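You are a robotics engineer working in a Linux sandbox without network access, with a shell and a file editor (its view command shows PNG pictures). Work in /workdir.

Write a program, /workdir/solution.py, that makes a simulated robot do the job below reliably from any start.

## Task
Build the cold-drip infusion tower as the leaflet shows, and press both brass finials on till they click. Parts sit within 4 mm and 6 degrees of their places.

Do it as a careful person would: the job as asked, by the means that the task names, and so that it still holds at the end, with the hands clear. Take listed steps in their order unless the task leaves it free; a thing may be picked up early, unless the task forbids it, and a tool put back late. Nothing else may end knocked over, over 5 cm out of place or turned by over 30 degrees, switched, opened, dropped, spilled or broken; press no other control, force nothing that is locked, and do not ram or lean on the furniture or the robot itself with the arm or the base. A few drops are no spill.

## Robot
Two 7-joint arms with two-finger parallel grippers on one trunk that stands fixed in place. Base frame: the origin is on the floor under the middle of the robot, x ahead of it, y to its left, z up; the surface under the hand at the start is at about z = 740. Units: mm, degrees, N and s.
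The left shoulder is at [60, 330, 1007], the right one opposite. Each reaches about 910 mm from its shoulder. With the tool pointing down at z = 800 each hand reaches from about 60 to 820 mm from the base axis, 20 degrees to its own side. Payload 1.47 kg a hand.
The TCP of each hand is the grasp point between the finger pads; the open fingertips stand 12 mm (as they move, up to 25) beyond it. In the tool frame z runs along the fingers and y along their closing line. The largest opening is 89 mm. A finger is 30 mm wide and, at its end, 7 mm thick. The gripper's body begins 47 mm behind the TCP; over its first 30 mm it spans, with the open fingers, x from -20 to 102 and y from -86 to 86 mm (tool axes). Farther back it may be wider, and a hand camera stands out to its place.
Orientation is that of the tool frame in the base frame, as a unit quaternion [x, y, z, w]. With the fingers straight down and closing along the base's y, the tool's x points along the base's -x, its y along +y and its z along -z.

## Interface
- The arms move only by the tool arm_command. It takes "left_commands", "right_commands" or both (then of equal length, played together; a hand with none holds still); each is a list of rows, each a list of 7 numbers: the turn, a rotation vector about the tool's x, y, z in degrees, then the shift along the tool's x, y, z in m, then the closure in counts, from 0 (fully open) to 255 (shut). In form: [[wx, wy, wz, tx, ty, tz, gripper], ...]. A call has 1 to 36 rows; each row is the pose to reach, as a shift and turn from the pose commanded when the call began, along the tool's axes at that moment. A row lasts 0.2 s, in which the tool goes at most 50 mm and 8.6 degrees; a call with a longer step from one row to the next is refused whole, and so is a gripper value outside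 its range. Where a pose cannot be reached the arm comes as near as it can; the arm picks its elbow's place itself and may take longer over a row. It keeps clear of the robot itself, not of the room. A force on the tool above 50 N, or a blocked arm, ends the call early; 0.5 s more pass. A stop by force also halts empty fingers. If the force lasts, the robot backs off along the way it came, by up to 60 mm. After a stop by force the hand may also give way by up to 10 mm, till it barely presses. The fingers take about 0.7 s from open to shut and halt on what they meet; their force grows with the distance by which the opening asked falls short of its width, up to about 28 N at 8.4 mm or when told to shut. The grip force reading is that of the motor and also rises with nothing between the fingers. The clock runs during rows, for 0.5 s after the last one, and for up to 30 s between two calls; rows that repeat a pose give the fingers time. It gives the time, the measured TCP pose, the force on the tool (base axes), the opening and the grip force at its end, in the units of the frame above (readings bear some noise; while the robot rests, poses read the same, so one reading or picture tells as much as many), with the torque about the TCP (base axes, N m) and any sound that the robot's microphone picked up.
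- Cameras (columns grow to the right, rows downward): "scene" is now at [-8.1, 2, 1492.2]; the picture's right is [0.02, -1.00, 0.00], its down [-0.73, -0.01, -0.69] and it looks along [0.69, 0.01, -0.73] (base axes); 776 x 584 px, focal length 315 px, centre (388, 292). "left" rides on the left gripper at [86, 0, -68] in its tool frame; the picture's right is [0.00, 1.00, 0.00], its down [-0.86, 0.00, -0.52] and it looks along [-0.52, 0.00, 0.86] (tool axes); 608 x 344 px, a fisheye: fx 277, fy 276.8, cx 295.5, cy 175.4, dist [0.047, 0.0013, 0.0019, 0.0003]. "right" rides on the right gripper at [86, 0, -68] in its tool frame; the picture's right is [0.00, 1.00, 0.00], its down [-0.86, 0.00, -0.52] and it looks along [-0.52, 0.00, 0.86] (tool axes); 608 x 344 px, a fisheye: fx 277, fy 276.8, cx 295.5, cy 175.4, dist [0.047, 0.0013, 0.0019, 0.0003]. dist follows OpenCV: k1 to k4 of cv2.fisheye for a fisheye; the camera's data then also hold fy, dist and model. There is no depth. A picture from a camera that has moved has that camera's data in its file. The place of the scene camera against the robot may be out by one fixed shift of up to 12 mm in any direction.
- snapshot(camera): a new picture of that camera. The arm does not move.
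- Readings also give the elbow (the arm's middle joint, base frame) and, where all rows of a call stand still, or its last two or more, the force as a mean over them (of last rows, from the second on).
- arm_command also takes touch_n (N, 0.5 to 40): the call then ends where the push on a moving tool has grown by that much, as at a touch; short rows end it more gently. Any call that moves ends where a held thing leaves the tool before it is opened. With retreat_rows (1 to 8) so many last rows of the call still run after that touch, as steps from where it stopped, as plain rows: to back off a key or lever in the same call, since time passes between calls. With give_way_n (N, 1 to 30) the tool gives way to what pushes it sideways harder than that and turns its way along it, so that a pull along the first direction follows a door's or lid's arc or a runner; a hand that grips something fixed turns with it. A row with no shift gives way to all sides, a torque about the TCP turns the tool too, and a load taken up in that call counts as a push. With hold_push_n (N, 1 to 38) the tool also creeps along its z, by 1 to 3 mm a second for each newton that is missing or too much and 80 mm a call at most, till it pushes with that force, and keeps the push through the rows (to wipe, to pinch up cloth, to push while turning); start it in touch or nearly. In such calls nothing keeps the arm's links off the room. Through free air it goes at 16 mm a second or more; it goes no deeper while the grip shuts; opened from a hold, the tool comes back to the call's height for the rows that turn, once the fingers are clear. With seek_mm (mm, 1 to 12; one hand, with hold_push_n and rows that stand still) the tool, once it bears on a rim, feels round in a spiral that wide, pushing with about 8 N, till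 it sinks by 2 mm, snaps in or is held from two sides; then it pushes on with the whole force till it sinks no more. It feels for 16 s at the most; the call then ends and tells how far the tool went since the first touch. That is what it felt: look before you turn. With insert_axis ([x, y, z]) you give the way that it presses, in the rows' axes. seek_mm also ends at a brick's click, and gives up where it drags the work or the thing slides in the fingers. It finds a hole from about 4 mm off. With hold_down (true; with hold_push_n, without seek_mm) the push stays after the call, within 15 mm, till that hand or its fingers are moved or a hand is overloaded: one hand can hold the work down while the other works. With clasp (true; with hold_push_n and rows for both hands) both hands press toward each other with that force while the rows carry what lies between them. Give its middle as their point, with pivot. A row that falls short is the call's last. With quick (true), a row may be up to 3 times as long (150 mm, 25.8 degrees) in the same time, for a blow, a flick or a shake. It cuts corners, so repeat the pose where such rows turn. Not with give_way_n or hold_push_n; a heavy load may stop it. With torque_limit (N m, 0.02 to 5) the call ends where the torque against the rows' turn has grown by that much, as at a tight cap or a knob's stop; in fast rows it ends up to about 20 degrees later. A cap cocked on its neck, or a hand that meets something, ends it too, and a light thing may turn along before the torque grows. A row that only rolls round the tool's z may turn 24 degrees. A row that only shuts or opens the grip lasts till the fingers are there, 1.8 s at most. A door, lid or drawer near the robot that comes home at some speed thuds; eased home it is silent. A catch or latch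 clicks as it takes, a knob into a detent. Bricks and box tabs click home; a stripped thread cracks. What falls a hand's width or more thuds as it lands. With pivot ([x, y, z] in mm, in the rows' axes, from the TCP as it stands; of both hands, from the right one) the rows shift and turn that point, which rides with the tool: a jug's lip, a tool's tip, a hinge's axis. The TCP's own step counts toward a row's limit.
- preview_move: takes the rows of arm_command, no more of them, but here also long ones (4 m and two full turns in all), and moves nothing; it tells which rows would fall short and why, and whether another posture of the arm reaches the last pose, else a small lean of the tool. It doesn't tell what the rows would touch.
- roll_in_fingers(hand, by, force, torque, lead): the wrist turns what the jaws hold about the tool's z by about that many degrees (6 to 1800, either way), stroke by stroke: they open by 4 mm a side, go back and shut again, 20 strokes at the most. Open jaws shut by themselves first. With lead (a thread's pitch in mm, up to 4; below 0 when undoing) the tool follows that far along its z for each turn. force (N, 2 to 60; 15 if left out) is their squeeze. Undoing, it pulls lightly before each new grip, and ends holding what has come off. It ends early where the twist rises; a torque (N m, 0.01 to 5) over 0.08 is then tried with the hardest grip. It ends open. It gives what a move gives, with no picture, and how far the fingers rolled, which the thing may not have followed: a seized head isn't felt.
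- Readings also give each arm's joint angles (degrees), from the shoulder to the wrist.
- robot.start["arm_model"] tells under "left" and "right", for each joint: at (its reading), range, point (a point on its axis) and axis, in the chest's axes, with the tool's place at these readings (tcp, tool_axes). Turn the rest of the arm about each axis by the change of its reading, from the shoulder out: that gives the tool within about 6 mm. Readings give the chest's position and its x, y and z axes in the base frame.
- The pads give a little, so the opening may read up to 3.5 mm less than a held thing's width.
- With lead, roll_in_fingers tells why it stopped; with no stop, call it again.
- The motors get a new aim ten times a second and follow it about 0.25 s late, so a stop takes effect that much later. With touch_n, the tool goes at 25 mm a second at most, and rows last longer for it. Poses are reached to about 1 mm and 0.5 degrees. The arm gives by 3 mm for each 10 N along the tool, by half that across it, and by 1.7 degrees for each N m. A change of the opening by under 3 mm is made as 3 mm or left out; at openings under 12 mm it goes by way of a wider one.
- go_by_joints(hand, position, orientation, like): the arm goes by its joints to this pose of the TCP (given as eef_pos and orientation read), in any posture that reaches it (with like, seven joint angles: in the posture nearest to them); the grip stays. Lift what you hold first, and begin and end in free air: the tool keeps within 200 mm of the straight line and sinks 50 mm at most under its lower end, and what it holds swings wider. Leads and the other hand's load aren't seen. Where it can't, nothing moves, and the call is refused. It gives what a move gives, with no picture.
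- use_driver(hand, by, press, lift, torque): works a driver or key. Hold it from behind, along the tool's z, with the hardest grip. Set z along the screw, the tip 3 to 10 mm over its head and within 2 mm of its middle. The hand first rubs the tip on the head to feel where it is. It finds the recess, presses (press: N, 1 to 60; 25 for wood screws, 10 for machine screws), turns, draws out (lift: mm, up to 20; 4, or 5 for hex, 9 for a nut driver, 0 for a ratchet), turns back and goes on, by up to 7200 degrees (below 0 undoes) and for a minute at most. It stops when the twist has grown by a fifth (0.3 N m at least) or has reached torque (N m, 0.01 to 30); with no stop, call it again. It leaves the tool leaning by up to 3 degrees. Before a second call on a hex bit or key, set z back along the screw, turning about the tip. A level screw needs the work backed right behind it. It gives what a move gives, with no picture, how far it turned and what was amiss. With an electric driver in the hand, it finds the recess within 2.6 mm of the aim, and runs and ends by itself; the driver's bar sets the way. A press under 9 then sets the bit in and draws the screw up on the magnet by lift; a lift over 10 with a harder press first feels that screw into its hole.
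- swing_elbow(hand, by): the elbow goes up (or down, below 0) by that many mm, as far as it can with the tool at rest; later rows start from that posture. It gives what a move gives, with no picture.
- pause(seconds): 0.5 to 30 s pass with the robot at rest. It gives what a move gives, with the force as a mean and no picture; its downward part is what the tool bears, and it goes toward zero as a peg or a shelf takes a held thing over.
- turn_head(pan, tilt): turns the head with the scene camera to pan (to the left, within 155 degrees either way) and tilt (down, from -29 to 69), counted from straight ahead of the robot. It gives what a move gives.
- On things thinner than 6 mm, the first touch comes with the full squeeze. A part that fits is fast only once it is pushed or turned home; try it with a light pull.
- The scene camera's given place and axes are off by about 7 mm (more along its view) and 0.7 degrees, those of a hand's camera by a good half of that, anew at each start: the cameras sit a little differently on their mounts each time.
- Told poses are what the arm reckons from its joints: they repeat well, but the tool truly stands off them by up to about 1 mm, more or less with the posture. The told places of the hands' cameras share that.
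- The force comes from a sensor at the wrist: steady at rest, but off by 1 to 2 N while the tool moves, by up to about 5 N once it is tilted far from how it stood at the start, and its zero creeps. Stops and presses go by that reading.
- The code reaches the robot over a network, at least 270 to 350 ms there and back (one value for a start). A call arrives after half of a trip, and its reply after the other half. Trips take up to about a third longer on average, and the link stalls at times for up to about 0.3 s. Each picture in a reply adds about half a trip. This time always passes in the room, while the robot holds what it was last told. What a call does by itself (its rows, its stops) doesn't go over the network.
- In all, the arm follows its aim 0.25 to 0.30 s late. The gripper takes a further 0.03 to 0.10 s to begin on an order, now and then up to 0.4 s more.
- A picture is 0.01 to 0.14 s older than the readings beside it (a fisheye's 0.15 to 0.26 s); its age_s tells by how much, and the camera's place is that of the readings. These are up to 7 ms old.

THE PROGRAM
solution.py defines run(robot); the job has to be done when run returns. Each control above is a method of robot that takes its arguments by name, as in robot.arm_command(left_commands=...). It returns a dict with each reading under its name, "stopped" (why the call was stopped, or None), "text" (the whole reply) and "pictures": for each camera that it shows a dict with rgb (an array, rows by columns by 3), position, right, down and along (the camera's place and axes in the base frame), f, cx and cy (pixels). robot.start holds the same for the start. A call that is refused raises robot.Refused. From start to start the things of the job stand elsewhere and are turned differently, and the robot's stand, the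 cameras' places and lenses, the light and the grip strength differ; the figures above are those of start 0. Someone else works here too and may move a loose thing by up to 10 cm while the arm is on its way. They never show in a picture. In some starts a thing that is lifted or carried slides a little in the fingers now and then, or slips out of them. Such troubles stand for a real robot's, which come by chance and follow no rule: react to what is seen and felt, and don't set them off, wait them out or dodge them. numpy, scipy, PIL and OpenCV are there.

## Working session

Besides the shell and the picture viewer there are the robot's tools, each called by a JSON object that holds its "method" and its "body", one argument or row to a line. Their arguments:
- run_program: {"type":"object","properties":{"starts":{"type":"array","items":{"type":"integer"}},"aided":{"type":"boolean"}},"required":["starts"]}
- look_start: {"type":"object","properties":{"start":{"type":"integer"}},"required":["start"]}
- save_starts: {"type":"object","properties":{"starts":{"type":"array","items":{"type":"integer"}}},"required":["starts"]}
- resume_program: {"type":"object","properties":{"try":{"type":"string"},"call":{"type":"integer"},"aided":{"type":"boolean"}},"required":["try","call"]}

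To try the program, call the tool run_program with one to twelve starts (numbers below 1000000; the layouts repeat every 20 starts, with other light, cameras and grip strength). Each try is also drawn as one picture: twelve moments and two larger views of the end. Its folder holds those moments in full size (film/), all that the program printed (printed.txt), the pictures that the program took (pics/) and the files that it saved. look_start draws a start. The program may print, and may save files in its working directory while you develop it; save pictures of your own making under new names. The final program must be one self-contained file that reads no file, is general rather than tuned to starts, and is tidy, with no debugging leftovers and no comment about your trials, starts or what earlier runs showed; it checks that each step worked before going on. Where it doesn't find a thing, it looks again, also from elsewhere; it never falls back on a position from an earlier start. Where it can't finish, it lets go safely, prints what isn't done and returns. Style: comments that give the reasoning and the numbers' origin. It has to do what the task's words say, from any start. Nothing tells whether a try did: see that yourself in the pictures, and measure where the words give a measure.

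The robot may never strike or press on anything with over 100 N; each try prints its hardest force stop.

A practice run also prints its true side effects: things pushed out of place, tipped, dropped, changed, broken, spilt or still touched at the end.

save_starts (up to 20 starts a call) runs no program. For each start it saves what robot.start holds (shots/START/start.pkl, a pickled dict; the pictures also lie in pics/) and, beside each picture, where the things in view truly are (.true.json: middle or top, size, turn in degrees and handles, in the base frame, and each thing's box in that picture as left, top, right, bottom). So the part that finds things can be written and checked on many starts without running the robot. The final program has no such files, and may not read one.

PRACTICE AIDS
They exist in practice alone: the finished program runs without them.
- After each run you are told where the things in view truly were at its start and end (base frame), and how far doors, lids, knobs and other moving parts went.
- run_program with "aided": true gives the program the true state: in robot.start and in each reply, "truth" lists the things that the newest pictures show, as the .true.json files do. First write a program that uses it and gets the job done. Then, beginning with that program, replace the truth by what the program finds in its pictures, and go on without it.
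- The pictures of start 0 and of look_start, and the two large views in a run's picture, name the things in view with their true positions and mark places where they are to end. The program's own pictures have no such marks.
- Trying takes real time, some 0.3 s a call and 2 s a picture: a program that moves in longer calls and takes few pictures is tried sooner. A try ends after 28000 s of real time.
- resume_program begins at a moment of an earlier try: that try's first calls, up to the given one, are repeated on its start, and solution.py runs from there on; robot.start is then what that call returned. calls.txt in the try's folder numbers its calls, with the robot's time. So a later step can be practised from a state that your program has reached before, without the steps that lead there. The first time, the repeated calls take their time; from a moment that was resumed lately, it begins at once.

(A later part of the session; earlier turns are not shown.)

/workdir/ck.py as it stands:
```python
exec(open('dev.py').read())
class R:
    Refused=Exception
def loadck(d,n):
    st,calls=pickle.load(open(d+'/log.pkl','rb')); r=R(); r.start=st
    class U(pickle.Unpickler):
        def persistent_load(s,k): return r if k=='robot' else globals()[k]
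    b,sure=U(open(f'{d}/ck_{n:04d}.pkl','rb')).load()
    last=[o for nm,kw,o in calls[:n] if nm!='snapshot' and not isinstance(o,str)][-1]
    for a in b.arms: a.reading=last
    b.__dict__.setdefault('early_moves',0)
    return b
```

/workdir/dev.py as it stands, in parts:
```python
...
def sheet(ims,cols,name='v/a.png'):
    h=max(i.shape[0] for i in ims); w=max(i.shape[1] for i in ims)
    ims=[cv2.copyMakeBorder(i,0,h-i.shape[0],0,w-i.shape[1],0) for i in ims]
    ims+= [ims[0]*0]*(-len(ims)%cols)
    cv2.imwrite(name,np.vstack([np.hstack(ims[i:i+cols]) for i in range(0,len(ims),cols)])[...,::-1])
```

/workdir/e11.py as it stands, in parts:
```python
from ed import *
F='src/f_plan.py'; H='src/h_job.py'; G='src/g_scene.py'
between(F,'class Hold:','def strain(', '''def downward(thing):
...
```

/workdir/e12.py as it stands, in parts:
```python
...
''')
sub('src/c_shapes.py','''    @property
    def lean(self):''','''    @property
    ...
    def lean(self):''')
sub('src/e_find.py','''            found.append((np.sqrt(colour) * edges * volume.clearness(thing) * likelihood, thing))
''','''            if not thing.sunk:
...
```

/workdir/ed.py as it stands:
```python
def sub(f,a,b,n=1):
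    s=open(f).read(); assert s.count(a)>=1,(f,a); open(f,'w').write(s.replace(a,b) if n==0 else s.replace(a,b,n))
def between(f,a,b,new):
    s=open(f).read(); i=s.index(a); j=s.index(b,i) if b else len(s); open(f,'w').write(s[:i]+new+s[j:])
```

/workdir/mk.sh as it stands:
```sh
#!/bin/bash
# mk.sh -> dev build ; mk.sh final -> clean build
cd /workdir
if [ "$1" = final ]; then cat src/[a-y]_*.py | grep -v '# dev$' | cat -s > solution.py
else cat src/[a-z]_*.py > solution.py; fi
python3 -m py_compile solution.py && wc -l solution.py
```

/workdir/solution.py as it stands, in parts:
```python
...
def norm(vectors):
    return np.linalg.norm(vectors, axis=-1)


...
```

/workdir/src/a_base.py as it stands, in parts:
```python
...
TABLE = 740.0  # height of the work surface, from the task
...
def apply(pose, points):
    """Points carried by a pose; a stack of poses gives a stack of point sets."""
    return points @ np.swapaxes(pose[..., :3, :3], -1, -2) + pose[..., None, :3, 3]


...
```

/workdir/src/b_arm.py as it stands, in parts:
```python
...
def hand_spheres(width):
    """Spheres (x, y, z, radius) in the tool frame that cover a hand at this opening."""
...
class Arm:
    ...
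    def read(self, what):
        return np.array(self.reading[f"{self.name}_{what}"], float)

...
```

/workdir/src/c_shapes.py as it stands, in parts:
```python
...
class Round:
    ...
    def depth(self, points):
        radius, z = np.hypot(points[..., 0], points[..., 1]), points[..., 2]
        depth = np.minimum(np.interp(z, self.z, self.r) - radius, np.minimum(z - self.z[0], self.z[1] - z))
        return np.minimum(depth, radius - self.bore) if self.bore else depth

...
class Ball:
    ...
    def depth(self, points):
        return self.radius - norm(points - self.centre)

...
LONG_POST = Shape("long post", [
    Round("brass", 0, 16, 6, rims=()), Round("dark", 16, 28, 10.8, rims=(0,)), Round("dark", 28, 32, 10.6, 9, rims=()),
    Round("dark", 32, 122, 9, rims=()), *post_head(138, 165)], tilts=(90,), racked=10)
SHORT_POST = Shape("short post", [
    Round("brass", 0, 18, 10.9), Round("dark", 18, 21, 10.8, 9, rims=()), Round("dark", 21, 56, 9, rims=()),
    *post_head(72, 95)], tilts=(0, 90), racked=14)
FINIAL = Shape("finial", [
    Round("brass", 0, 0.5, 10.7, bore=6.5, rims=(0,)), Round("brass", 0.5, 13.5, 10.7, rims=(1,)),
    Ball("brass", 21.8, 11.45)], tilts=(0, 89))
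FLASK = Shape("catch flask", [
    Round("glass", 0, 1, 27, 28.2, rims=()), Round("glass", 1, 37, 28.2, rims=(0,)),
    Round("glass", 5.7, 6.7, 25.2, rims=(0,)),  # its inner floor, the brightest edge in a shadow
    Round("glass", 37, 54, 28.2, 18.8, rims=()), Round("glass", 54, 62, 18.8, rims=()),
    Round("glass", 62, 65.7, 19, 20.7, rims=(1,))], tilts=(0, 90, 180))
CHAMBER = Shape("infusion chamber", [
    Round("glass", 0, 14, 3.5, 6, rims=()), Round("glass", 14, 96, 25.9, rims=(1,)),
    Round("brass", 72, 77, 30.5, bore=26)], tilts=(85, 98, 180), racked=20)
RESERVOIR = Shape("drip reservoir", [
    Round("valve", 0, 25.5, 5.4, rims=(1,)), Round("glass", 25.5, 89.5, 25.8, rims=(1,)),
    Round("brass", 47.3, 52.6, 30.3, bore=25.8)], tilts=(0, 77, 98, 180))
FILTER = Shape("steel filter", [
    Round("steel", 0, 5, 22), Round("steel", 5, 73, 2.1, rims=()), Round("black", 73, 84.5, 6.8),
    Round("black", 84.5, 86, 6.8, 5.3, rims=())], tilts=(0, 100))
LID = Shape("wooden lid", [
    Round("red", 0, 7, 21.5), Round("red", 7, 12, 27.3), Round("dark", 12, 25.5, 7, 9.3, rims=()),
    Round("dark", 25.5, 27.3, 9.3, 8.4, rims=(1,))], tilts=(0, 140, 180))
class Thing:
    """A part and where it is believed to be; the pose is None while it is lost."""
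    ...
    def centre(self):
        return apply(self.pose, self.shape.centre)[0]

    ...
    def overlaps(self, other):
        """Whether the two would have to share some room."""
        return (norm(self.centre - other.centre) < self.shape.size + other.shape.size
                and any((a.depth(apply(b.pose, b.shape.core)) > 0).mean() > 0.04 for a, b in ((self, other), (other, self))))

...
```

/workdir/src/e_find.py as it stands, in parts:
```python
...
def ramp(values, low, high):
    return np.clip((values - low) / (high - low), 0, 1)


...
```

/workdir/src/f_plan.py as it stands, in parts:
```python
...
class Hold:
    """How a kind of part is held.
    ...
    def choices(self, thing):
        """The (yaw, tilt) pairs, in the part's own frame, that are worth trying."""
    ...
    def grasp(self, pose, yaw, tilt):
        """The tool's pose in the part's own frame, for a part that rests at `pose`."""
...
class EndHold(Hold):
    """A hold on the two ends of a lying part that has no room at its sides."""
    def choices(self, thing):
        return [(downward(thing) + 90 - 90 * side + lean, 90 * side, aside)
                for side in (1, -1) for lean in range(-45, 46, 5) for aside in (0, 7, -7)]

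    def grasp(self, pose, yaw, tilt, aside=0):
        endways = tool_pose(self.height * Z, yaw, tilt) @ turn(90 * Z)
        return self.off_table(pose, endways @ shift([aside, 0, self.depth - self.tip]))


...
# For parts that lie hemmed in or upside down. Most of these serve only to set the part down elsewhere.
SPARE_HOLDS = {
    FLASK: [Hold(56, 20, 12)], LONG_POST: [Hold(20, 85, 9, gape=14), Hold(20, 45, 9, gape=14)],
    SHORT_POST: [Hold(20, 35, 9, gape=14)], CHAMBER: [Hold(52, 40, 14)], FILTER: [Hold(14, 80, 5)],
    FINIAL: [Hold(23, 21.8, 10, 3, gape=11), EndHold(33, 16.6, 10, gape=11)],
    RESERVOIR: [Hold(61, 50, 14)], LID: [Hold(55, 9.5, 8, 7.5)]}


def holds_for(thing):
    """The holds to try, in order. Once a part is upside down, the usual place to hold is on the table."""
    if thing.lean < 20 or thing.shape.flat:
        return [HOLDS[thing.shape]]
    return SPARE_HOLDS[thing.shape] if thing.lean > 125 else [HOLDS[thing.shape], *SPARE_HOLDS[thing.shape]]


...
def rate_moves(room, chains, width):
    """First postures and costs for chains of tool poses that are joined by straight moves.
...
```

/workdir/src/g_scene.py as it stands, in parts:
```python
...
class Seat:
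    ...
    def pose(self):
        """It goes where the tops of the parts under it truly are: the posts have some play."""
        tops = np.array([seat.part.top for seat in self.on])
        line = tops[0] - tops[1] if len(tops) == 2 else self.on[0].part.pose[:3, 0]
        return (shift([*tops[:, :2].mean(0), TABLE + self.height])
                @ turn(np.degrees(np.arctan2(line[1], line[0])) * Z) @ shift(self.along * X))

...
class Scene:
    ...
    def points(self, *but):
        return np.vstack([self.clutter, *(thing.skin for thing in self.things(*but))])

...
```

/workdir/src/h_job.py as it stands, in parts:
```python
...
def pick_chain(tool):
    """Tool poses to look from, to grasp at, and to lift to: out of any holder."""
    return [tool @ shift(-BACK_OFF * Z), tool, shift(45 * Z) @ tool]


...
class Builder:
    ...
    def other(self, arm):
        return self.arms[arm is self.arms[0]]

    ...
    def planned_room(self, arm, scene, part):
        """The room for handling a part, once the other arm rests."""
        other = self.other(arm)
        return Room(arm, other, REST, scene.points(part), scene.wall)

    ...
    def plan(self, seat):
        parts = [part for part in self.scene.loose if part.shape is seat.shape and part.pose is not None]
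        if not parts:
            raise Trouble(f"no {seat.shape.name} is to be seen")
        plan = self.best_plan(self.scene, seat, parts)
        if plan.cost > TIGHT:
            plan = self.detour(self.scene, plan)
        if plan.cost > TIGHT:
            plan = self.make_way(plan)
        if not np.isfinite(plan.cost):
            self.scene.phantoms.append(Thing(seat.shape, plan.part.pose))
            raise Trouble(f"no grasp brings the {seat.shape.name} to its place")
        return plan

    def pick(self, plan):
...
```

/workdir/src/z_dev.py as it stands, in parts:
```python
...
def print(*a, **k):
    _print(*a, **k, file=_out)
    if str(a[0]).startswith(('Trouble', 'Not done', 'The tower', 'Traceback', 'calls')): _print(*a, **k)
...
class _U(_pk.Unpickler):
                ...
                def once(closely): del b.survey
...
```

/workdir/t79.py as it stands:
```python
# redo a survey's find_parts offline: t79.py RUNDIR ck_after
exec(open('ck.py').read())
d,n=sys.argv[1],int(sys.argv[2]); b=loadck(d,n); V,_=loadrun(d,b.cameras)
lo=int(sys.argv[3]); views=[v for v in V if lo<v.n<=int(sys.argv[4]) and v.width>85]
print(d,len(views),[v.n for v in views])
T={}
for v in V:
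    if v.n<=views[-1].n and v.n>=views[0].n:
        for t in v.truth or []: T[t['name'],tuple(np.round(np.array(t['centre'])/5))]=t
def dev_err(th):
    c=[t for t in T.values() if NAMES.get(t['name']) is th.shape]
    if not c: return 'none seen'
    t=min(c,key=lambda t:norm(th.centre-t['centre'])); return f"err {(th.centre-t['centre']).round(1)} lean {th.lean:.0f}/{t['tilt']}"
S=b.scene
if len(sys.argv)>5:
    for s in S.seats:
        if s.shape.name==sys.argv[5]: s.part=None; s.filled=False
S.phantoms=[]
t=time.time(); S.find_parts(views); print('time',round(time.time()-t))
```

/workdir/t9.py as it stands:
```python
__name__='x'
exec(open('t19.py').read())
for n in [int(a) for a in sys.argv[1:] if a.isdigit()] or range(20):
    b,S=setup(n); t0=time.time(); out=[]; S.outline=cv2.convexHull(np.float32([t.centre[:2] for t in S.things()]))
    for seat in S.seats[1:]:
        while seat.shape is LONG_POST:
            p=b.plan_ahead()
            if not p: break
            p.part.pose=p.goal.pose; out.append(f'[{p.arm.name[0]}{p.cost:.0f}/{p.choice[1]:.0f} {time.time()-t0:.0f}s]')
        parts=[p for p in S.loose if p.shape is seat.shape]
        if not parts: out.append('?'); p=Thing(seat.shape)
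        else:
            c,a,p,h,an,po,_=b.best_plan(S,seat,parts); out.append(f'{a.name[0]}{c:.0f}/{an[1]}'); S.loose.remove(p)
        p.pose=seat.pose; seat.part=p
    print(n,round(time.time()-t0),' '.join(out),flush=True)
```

```bash
cd /workdir && export OMP_NUM_THREADS=1 OPENBLAS_NUM_THREADS=1; (python3 -u t79.py runs/033_start245 129 130 162 > o1.txt 2>&1; python3 -u t79.py runs/033_start244 142 108 139 >> o1.txt 2>&1 ) & (python3 -u t79.py runs/033_start254 109 110 142 > o2.txt 2>&1;  python3 -u t79.py runs/033_start254 46 0 30 >> o2.txt 2>&1); wait; cat o1.txt o2.txt
```

```text
runs/033_start245 14 [135, 137, 139, 141, 143, 145, 147, 150, 152, 154, 156, 158, 160, 162]
  survey ring shelf 2.67 [2.67, 0.32, 0.22] 16 err [ 0.1 -0.3 -0. ] lean 0/0
  survey short post 1.8 [1.8, 1.68, 0.32] 32 err [ 0.  -0.4  0.5] lean 0/0
  survey short post 1.68 [1.8, 1.68, 0.32] 32 err [-0.4 -0.6  0.5] lean 0/0
  survey wooden lid 1.92 [1.92, 0.69, 0.69] 48 err [0.7 0.4 0.7] lean 0/0
  survey finial 1.54 [1.54, 1.52, 1.51] 64 err [-0.7 -0.2  0.3] lean 89/89
  survey finial 1.52 [1.54, 1.52, 1.51] 64 err [0.  0.1 0.4] lean 89/89
  survey steel filter 1.43 [1.43, 0.17, 0.15] 80 err [ 1. -0.  0.] lean 0/0
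  survey drip reservoir 2.33 [2.33, 0.32, 0.24] 112 err [-1.2 -0.4  0.8] lean 0/0
  survey infusion chamber 0.72 [0.72, 0.36, 0.36] 195 err [-0.4  0.9  0.5] lean 84/85
time 29
runs/033_start244 14 [112, 114, 116, 118, 120, 122, 124, 127, 129, 131, 133, 135, 137, 139]
  survey ring shelf 2.74 [2.74, 2.58, 0.39] 16 err [0.4 0.5 0. ] lean 0/0
  survey ring shelf 2.58 [2.74, 2.58, 0.39] 16 err [-0.3  1.3  0. ] lean 0/0
  survey short post 1.76 [1.76, 1.67, 0.39] 48 err [-0.2  0.6  0.5] lean 0/0
  survey short post 1.67 [1.76, 1.67, 0.39] 48 err [0.4 0.6 0.5] lean 0/0
  survey wooden lid 2.08 [2.08, 1.03, 0.72] 64 err [0.6 0.2 0.7] lean 0/0
  survey finial 2.08 [2.08, 2.02, 2.0] 80 err [0.8 0.1 0.2] lean 89/89
  survey finial 2.0 [2.08, 2.02, 2.0] 80 err [ 1.7 -0.4  0.2] lean 89/89
  survey steel filter 1.89 [1.89, 0.18, 0.17] 96 err [ 1.  -0.3  0. ] lean 0/0
  survey infusion chamber 2.53 [2.53, 0.43, 0.39] 128 err [ 0.8  0.3 -0. ] lean 0/0
  survey drip reservoir 2.05 [2.05, 0.5, 0.26] 128 err [0.7 0.9 0.7] lean 0/0
  survey long post 0.64 [0.67, 0.64, 0.64] 214 err [-0.2  0.3  0.3] lean 90/90
time 50
runs/033_start254 14 [115, 117, 119, 121, 123, 125, 127, 130, 132, 134, 136, 138, 140, 142]
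  survey ring shelf 2.71 [2.71, 0.32, 0.21] 16 err [-0.2  0.7  0. ] lean 0/0
  survey short post 1.78 [1.78, 1.68, 0.36] 32 err [-0.4 -0.2  0.5] lean 0/0
  survey short post 1.68 [1.78, 1.68, 0.36] 32 err [-0.  -0.3  0.5] lean 0/0
  survey wooden lid 1.9 [1.9, 0.74, 0.64] 48 err [1.  0.6 0.6] lean 0/0
  survey finial 1.98 [1.98, 1.67, 1.64] 64 err [0.2 0.9 0.3] lean 89/89
  survey finial 1.54 [1.98, 1.67, 1.64] 64 err [1.  0.5 0.1] lean 89/89
  survey steel filter 1.53 [1.53, 0.15, 0.15] 80 err [ 1.  -0.5  0. ] lean 0/0
  survey drip reservoir 2.1 [2.1, 0.38, 0.26] 112 err [-0.   0.1  0.7] lean 1/0
  survey infusion chamber 0.99 [0.99, 0.66, 0.56] 199 err [ 0.7 -0.   0.3] lean 84/85
time 28
runs/033_start254 14 [3, 5, 7, 9, 11, 13, 15, 18, 20, 22, 24, 26, 28, 30]
  survey ring shelf 2.84 [2.84, 2.79, 0.31] 16 err [-0.4  0.5  0. ] lean 0/0
  survey ring shelf 2.79 [2.84, 2.79, 0.31] 16 err [-0.1  0.7  0. ] lean 0/0
  survey long post 2.1 [2.1, 2.06, 0.26] 32 err [0.  0.1 0.5] lean 0/0
  survey long post 2.06 [2.1, 2.06, 0.26] 32 err [0.1 0.  0.5] lean 0/0
  survey short post 1.72 [1.72, 1.69, 0.34] 48 err [-0.2  0.   0.5] lean 0/0
  survey short post 1.69 [1.72, 1.69, 0.34] 48 err [-0.1 -0.2  0.5] lean 0/0
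  survey wooden lid 2.09 [2.09, 0.88, 0.68] 64 err [1.  0.9 0.6] lean 0/0
  survey finial 1.99 [1.99, 1.86, 1.84] 80 err [0.5 0.7 0.2] lean 89/89
  survey finial 1.86 [1.99, 1.86, 1.84] 80 err [1.2 0.  0.1] lean 89/89
  survey steel filter 1.58 [1.58, 0.14, 0.13] 96 err [ 1.  -0.4  0. ] lean 0/0
  survey drip reservoir 2.49 [2.49, 0.32, 0.31] 128 err [ 0.1 -0.1  0.7] lean 0/0
  survey infusion chamber 2.2 [2.2, 0.53, 0.31] 128 err [1.  0.2 0. ] lean 0/0
time 18
```

```bash
cd /workdir && export OMP_NUM_THREADS=1 OPENBLAS_NUM_THREADS=1; cat > t80.py <<'EOF'
exec(open('ck.py').read())
import matplotlib
EOF
python3 t80.py 2>&1 | tail -1; cat > t80.py <<'EOF'
exec(open('ck.py').read())
ims=[]
for d,n,sh in (('runs/033_start244',108,LONG_POST),('runs/033_start249',193,SHORT_POST),('runs/033_start251',206,SHORT_POST)):
    b=loadck(d,n); p=[q for q in b.scene.loose if q.shape is sh and q.pose is not None and q.lean>45][0]
    print(d,p.centre.round(),p.pose[:3,2].round(2))
    P=b.scene.points(p); im=np.full((480,480,3),255,'u1'); c=p.centre
    for q in P[np.argsort(P[:,2])]:
        u=(240-(q[1]-c[1])*2,240-(q[0]-c[0])*2)
        h=np.clip((q[2]-TABLE)/120,0,1)
        cv2.circle(im,(int(u[0]),int(u[1])),2,(int(255*h),int(160*(1-h)),int(255*(1-h))),-1)
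    for q in p.skin: cv2.circle(im,(int(240-(q[1]-c[1])*2),int(240-(q[0]-c[0])*2)),1,(0,0,0),-1)
    ims.append(im)
    for gape in (14,8,5):
        out=[]
        for h,w in ([(9,22),(25,20),(35,20),(45,20),(62,22),(84,12)] if sh is SHORT_POST else [(8,12),(22,22),(45,20),(65,20),(85,20),(105,20),(131,22),(151,12)]):
            hold=Hold(w,h,9 if w>12 else 6,gape=gape); pk=np.inf
            for arm in b.arms:
                sp=hand_spheres(hold.approach); g=np.array([hold.grasp(p.pose,*a) for a in hold.choices(p)])
                cst=rate_moves(b.planned_room(arm,b.scene,p),np.array([pick_chain(p.pose@x) for x in g]),hold.approach)[1]
                cst[(p.shape.depth(apply(g,sp[:,:3]))+sp[:,3]).max(1)>0]=np.inf; pk=min(pk,cst.min())
            out.append(f'{h}:{pk:.0f}')
        print('  gape',gape,*out)
sheet(ims,3)
EOF
python3 -u t80.py
```

```text
ModuleNotFoundError: No module named 'matplotlib'
runs/033_start244 [851. 490. 751.] [0.04 1.   0.  ]
  gape 14 8:inf 22:inf 45:inf 65:inf 85:inf 105:inf 131:inf 151:inf
  gape 8 8:inf 22:inf 45:inf 65:inf 85:inf 105:inf 131:inf 151:inf
  gape 5 8:inf 22:inf 45:inf 65:inf 85:inf 105:inf 131:inf 151:inf
runs/033_start249 [646. 161. 751.] [0.13 0.99 0.  ]
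  gape 14 9:inf 25:inf 35:inf 45:inf 62:inf 84:inf
  gape 8 9:inf 25:inf 35:inf 45:inf 62:inf 84:inf
  gape 5 9:inf 25:inf 35:inf 45:inf 62:inf 84:inf
runs/033_start251 [811. 315. 750.] [ 0.5   0.87 -0.  ]
  gape 14 9:62 25:553 35:inf 45:inf 62:inf 84:inf
  gape 8 9:47 25:345 35:inf 45:inf 62:inf 84:inf
  gape 5 9:43 25:214 35:inf 45:inf 62:inf 84:inf
```

View /workdir/v/a.png

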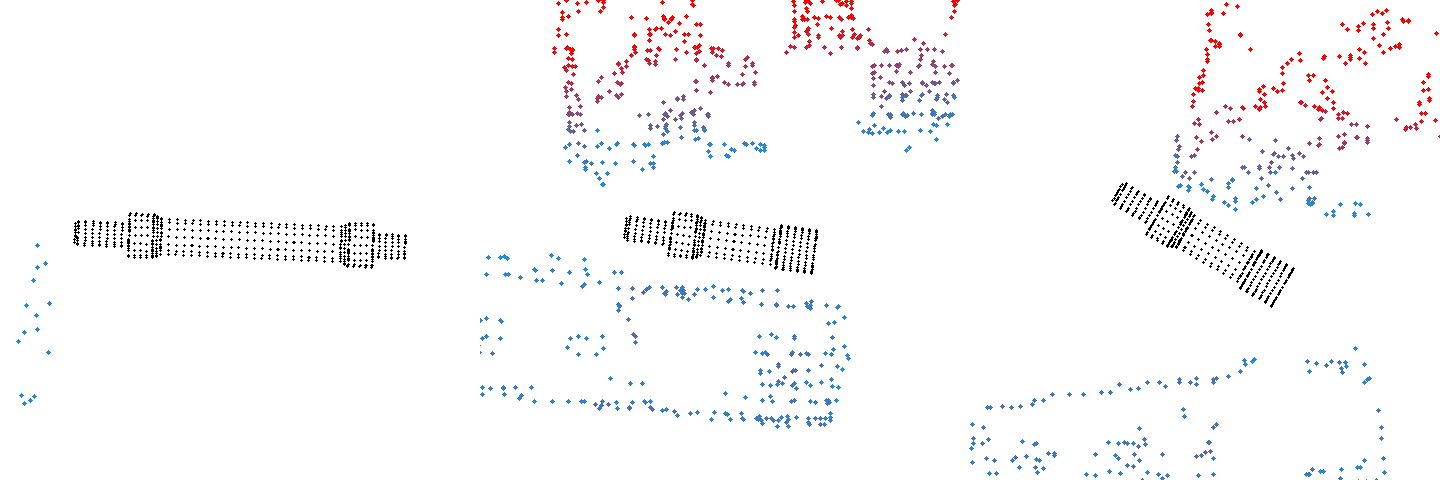

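```bash
cd /workdir && cat > e13.py <<'EOF'
from ed import *
between('src/f_plan.py','SPARE_HOLDS = {','def holds_for','''SPARE_HOLDS = {
    FLASK: [Hold(56, 20, 12)], CHAMBER: [Hold(52, 40, 14)], RESERVOIR: [Hold(61, 50, 14)],
    LONG_POST: [Hold(20, 85, 9, gape=12), Hold(20, 45, 9, gape=12), Hold(22, 15, 9, gape=12)],
    SHORT_POST: [Hold(20, 35, 9, gape=12), Hold(22, 6, 9, gape=12)],
    FINIAL: [Hold(23, 21.8, 10, 3, gape=11), EndHold(33, 16.6, 10, gape=11)],
    FILTER: [Hold(14, 80, 5)], LID: [Hold(55, 9.5, 8, 7.5)]}


''')
sub('src/h_job.py','''        if not np.isfinite(plan.cost):
            self.scene.phantoms.append(Thing(seat.shape, plan.part.pose))
            raise''','''        if not np.isfinite(plan.cost):
            # It may be a false match among the clutter; but a real part must not be given up, so it is doubted only once.
            if not any(map(plan.part.overlaps, self.scene.phantoms)):
                self.scene.phantoms.append(Thing(seat.shape, plan.part.pose))
            raise''')
EOF
python3 e13.py; export OMP_NUM_THREADS=1 OPENBLAS_NUM_THREADS=1; cat > t81.py <<'EOF'
exec(open('ck.py').read())
b=loadck('runs/033_start251',206); seat=next(s for s in b.scene.seats if s.pending)
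for p in b.scene.loose:
    p.shape=p.shape
t=time.time(); pl=b.plan(seat); print(pl.cost,pl.arm.name,pl.hold.height,pl.choice,pl.goal is seat,pl.goal.pose.round(2),time.time()-t)
EOF
python3 -u t81.py & python3 -u t9.py > o1.txt; wait; cat o1.txt
```

```text
SPOT inf 268.9771767147696 [[  0.17  -0.98   0.  ]
 [511.75 -93.22 750.9 ]]
248.9771767147696 left 6 (np.float64(-0.0007282162001160941), 105) False [[  0.     0.98   0.17 511.75]
 [ -0.     0.17  -0.98 -93.22]
 [ -1.     0.     0.   750.9 ]
 [  0.     0.     0.     1.  ]] 105.65242767333984
Still running in the background as job /tmp/bash_jobs.1000/53ea46b0a5dc (pid 13901).
```

```bash
cd /workdir && cat o1.txt; ./mk.sh final; python3 -m pyflakes solution.py 2>&1 | head; awk 'length>125' solution.py | wc -l; grep -n "dev\b\|_DEV\|print(" solution.py
```

```text
0 28 r83/0 l37/0 l32/0 r45/0 r57/0 r76/0 l44/10 l32/0 l86/0 r115/90 l119/90 l77/20 r56/0
SPOT 252.36005317161647 128.85458035915806 [[   0.94   -0.34    0.02]
 [ 484.49 -214.35  751.07]]
1 63 r86/0 [l109/90 29s] l38/0 l41/0 l48/0 r58/0 r74/0 l46/10 l32/0 l59/0 r104/90 l121/90 r54/10 r98/10
2 28 l84/0 l37/0 l31/0 r45/0 r57/0 r73/0 l37/0 l32/0 l46/0 l129/90 l145/90 r43/0 r55/0
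3 29 l83/0 l38/0 l31/0 l50/0 r58/0 l84/0 l38/0 l32/0 l56/0 l114/90 l122/90 r146/70 l56/0
4 35 r82/0 l48/0 l70/20 l49/0 r75/0 l97/0 l38/0 l31/0 l66/0 l113/90 r132/90 r64/20 l58/0
SPOT 385.42886582321364 168.02741702868872 [[  -0.77   -0.64    0.02]
 [ 532.65 -329.39  751.07]]
5 46 r83/0 [r148/-85 24s] l38/0 l31/0 r43/0 r57/0 l73/0 r32/0 l31/0 r45/0 r112/90 r121/90 l42/0 r83/0
6 20 l84/0 l53/10 l57/10 l55/0 r59/0 l74/0 l47/10 l37/0 l50/0 r158/85 r190/100 l74/20 r101/10
7 21 r85/0 l82/30 l39/10 r115/15 r98/10 r123/10 l77/30 l40/10 l144/15 r138/90 r138/90 r64/20 r135/20
8 28 r84/0 l36/0 l32/0 r48/0 r58/0 r76/0 l35/0 l31/0 l50/0 r118/90 l154/95 l42/0 r97/10
9 30 r81/0 l38/0 l32/0 r53/0 r58/0 r85/0 l37/0 l32/0 l65/0 l113/90 r118/90 r44/0 r56/0
SPOT 241.39082415872957 137.21048751891186 [[ -0.94   0.34   0.02]
 [435.51 234.35 751.07]]
SPOT inf 150.2492735271334 [[  -0.94    0.34    0.02]
 [ 475.51 -265.65  751.07]]
10 92 r84/0 [r117/-90 32s] [r130/-90 69s] l38/0 l31/0 l55/0 l58/0 r73/0 l36/0 l31/0 r134/-15 r113/90 l134/90 r42/0 l56/0
11 23 l83/0 l38/0 l61/-15 l46/0 r70/0 l74/0 l37/0 l32/0 l55/0 l118/90 l165/90 r54/10 l56/0
SPOT inf 136.27213121850525 [[   0.77    0.64    0.02]
 [ 367.35 -210.61  751.07]]
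SPOT 269.4924950036758 183.06443865551324 [[  -0.17    0.98    0.02]
 [ 382.87 -316.26  751.07]]
12 77 r83/0 [l111/-85 19s] [l163/-85 54s] l37/0 l31/0 r45/0 r58/0 l73/0 r32/0 l31/0 l52/0 r116/90 r172/90 r98/-30 l56/0
SPOT 200.55640043239848 123.60540598013176 [[   0.77    0.64    0.02]
 [ 567.35 -270.61  751.07]]
13 44 r84/0 [r74/90 19s] l58/10 l53/10 r46/0 r65/0 r90/0 l46/10 l40/10 l65/0 r104/90 r122/90 r145/70 r107/10
14 31 r82/0 l38/0 l32/0 l46/0 r58/0 r74/0 l37/0 l31/0 r50/0 r118/90 r129/90 l42/0 l58/0
15 40 l84/0 l37/0 l39/10 r45/0 r57/0 l83/0 l36/0 l39/10 r45/0 r118/90 r117/90 r101/60 r127/10
SPOT 350.2554441480743 166.2201352331571 [[   0.77    0.64    0.02]
 [ 407.35 -230.61  751.07]]
SPOT inf 189.07589802029173 [[  0.17  -0.98   0.02]
 [477.13 176.26 751.07]]
16 62 l84/0 [l116/-90 24s] [r169/-100 39s] l38/0 l31/0 l51/0 r57/0 l73/0 r35/0 l31/0 r51/0 l136/90 r109/90 r42/0 r61/0
17 25 r80/0 l89/30 l41/10 r114/15 r98/10 r119/10 r75/30 l40/10 r119/15 r119/90 l119/90 r73/10 r135/20
SPOT inf 176.85270998216959 [[   0.17   -0.98    0.02]
 [ 477.13 -343.74  751.07]]
18 45 r84/0 [r157/105 19s] l38/0 l41/10 r46/0 r57/0 l116/10 l37/0 l51/20 l116/15 r109/90 r123/90 r41/0 r55/0
19 28 r82/0 l38/0 l41/0 r61/0 r58/0 l73/0 l38/0 l32/0 l66/0 r117/90 l125/90 l42/0 r56/0
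1849 solution.py
python3.13: No module named pyflakes
2
1828:                print(f"Trouble: {trouble}.")
1839:                print(f"Trouble: {trouble}.")
1842:        print("Not done: " + ", ".join(missing) + "." if missing else "The tower is built.")
```

```bash
cd /workdir && cat > lint.py <<'EOF'
import ast,re,collections
src=open('solution.py').read(); tree=ast.parse(src)
for f in ast.walk(tree):
    if isinstance(f,(ast.FunctionDef,)):
        st={n.id for n in ast.walk(f) if isinstance(n,ast.Name) and isinstance(n.ctx,ast.Store)}|{a.arg for a in f.args.args}
        ld={n.id for n in ast.walk(f) if isinstance(n,ast.Name) and isinstance(n.ctx,ast.Load)}
        u=st-ld-{'_','self'}
        if u: print(f.name,f.lineno,'unused',u)
words=collections.Counter(re.findall(r'\w+',src))
for n in ast.walk(tree):
    if isinstance(n,(ast.FunctionDef,ast.ClassDef)) and words[n.name]<2: print('never used',n.name)
    if isinstance(n,ast.Attribute) and isinstance(n.ctx,ast.Store) and words[n.attr]<2: print('attr never used',n.attr)
for n in tree.body:
    if isinstance(n,ast.Assign):
        for t in ast.walk(n.targets[0]):
            if isinstance(t,ast.Name) and words[t.id]<2: print('const never used',t.id)
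for i,l in enumerate(src.split('\n')):
    if len(l)>122: print(i+1,len(l))
EOF
python3 lint.py; grep -n -B1 -A1 "^# -----" solution.py | head -40
```

```text
edges 332 unused {'eye'}
never used run
460 125
684 126
1027 125
1601 126
25-
26:# ------------------------------------------------------------------ geometry
27-
--
71-
72:# ------------------------------------------------------------------ the arms
73-
--
252-
253:# ------------------------------------------------------------------ the parts' shapes
254-# Each shape is a few simple pieces round the z axis, with z = 0 at its foot. A piece
--
470-
471:# ------------------------------------------------------------------ pictures
472-
--
649-
650:# ------------------------------------------------------------------ finding things
651-
--
907-
908:# ------------------------------------------------------------------ planning
909-
--
1115-
1116:# ------------------------------------------------------------------ the tower and the table
1117-
--
1363-
1364:# ------------------------------------------------------------------ the job
1365-
```

```bash
cd /workdir && awk 'length>120 {print NR": "$0}' solution.py
```

```text
460:                 and any((a.depth(apply(b.pose, b.shape.core)) > 0).mean() > 0.04 for a, b in ((self, other), (other, self))))
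684:     return np.dstack([ramp(warm - 0.75 * yellow, 0.02, 0.1), ramp(yellow - warm, 0.03, 0.38), dark, marks]).astype(np.float32)
1027:             return [(end + yaw, tilt) for end in (0, 180) for yaw in (0, 15, -15, 30, -30) for tilt in (0, 15, 30, -15, -30)]
1583:             # It may be a false match among the clutter; but a real part must not be given up, so it is doubted only once.
1601:         self.scene.clutter = self.scene.clutter[part.depth(self.scene.clutter) < -6]  # its own edges, if it was wrongly posed
```

```bash
cd /workdir && cat > e14.py <<'EOF'
from ed import *
sub('src/c_shapes.py','''        return (norm(self.centre - other.centre) < self.shape.size + other.shape.size
                and any((a.depth(apply(b.pose, b.shape.core)) > 0).mean() > 0.04 for a, b in ((self, other), (other, self))))''',
'''        shared = ((a.depth(apply(b.pose, b.shape.core)) > 0).mean() for a, b in ((self, other), (other, self)))
        return norm(self.centre - other.centre) < self.shape.size + other.shape.size and max(shared) > 0.04''')
sub('src/e_find.py','''    return np.dstack([ramp(warm - 0.75 * yellow, 0.02, 0.1), ramp(yellow - warm, 0.03, 0.38), dark, marks]).astype(np.float32)''',
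'''    red, brass = ramp(warm - 0.75 * yellow, 0.02, 0.1), ramp(yellow - warm, 0.03, 0.38)
    return np.dstack([red, brass, dark, marks]).astype(np.float32)''')
sub('src/f_plan.py','''            return [(end + yaw, tilt) for end in (0, 180) for yaw in (0, 15, -15, 30, -30) for tilt in (0, 15, 30, -15, -30)]''',
'''            return [(end + yaw, tilt) for end in (0, 180) for yaw in (0, 15, -15, 30, -30)
                    for tilt in (0, 15, 30, -15, -30)]''')
sub('src/h_job.py','''# It may be a false match among the clutter; but a real part must not be given up, so it is doubted only once.''',
'''# It may be a false match among the clutter. It may also be real, so it is doubted only once.''')
sub('src/h_job.py','''        self.scene.clutter = self.scene.clutter[part.depth(self.scene.clutter) < -6]  # its own edges, if it was wrongly posed''',
'''        # If it was wrongly posed before, its own edges were taken for clutter.
        self.scene.clutter = self.scene.clutter[part.depth(self.scene.clutter) < -6]''')
EOF
python3 e14.py && ./mk.sh final && python3 lint.py && cp solution.py old/final_a.py && cp -r src old/src_final_a; ls drop.txt
```

```text
1852 solution.py
edges 332 unused {'eye'}
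never used run
ls: cannot access 'drop.txt': No such file or directory
```

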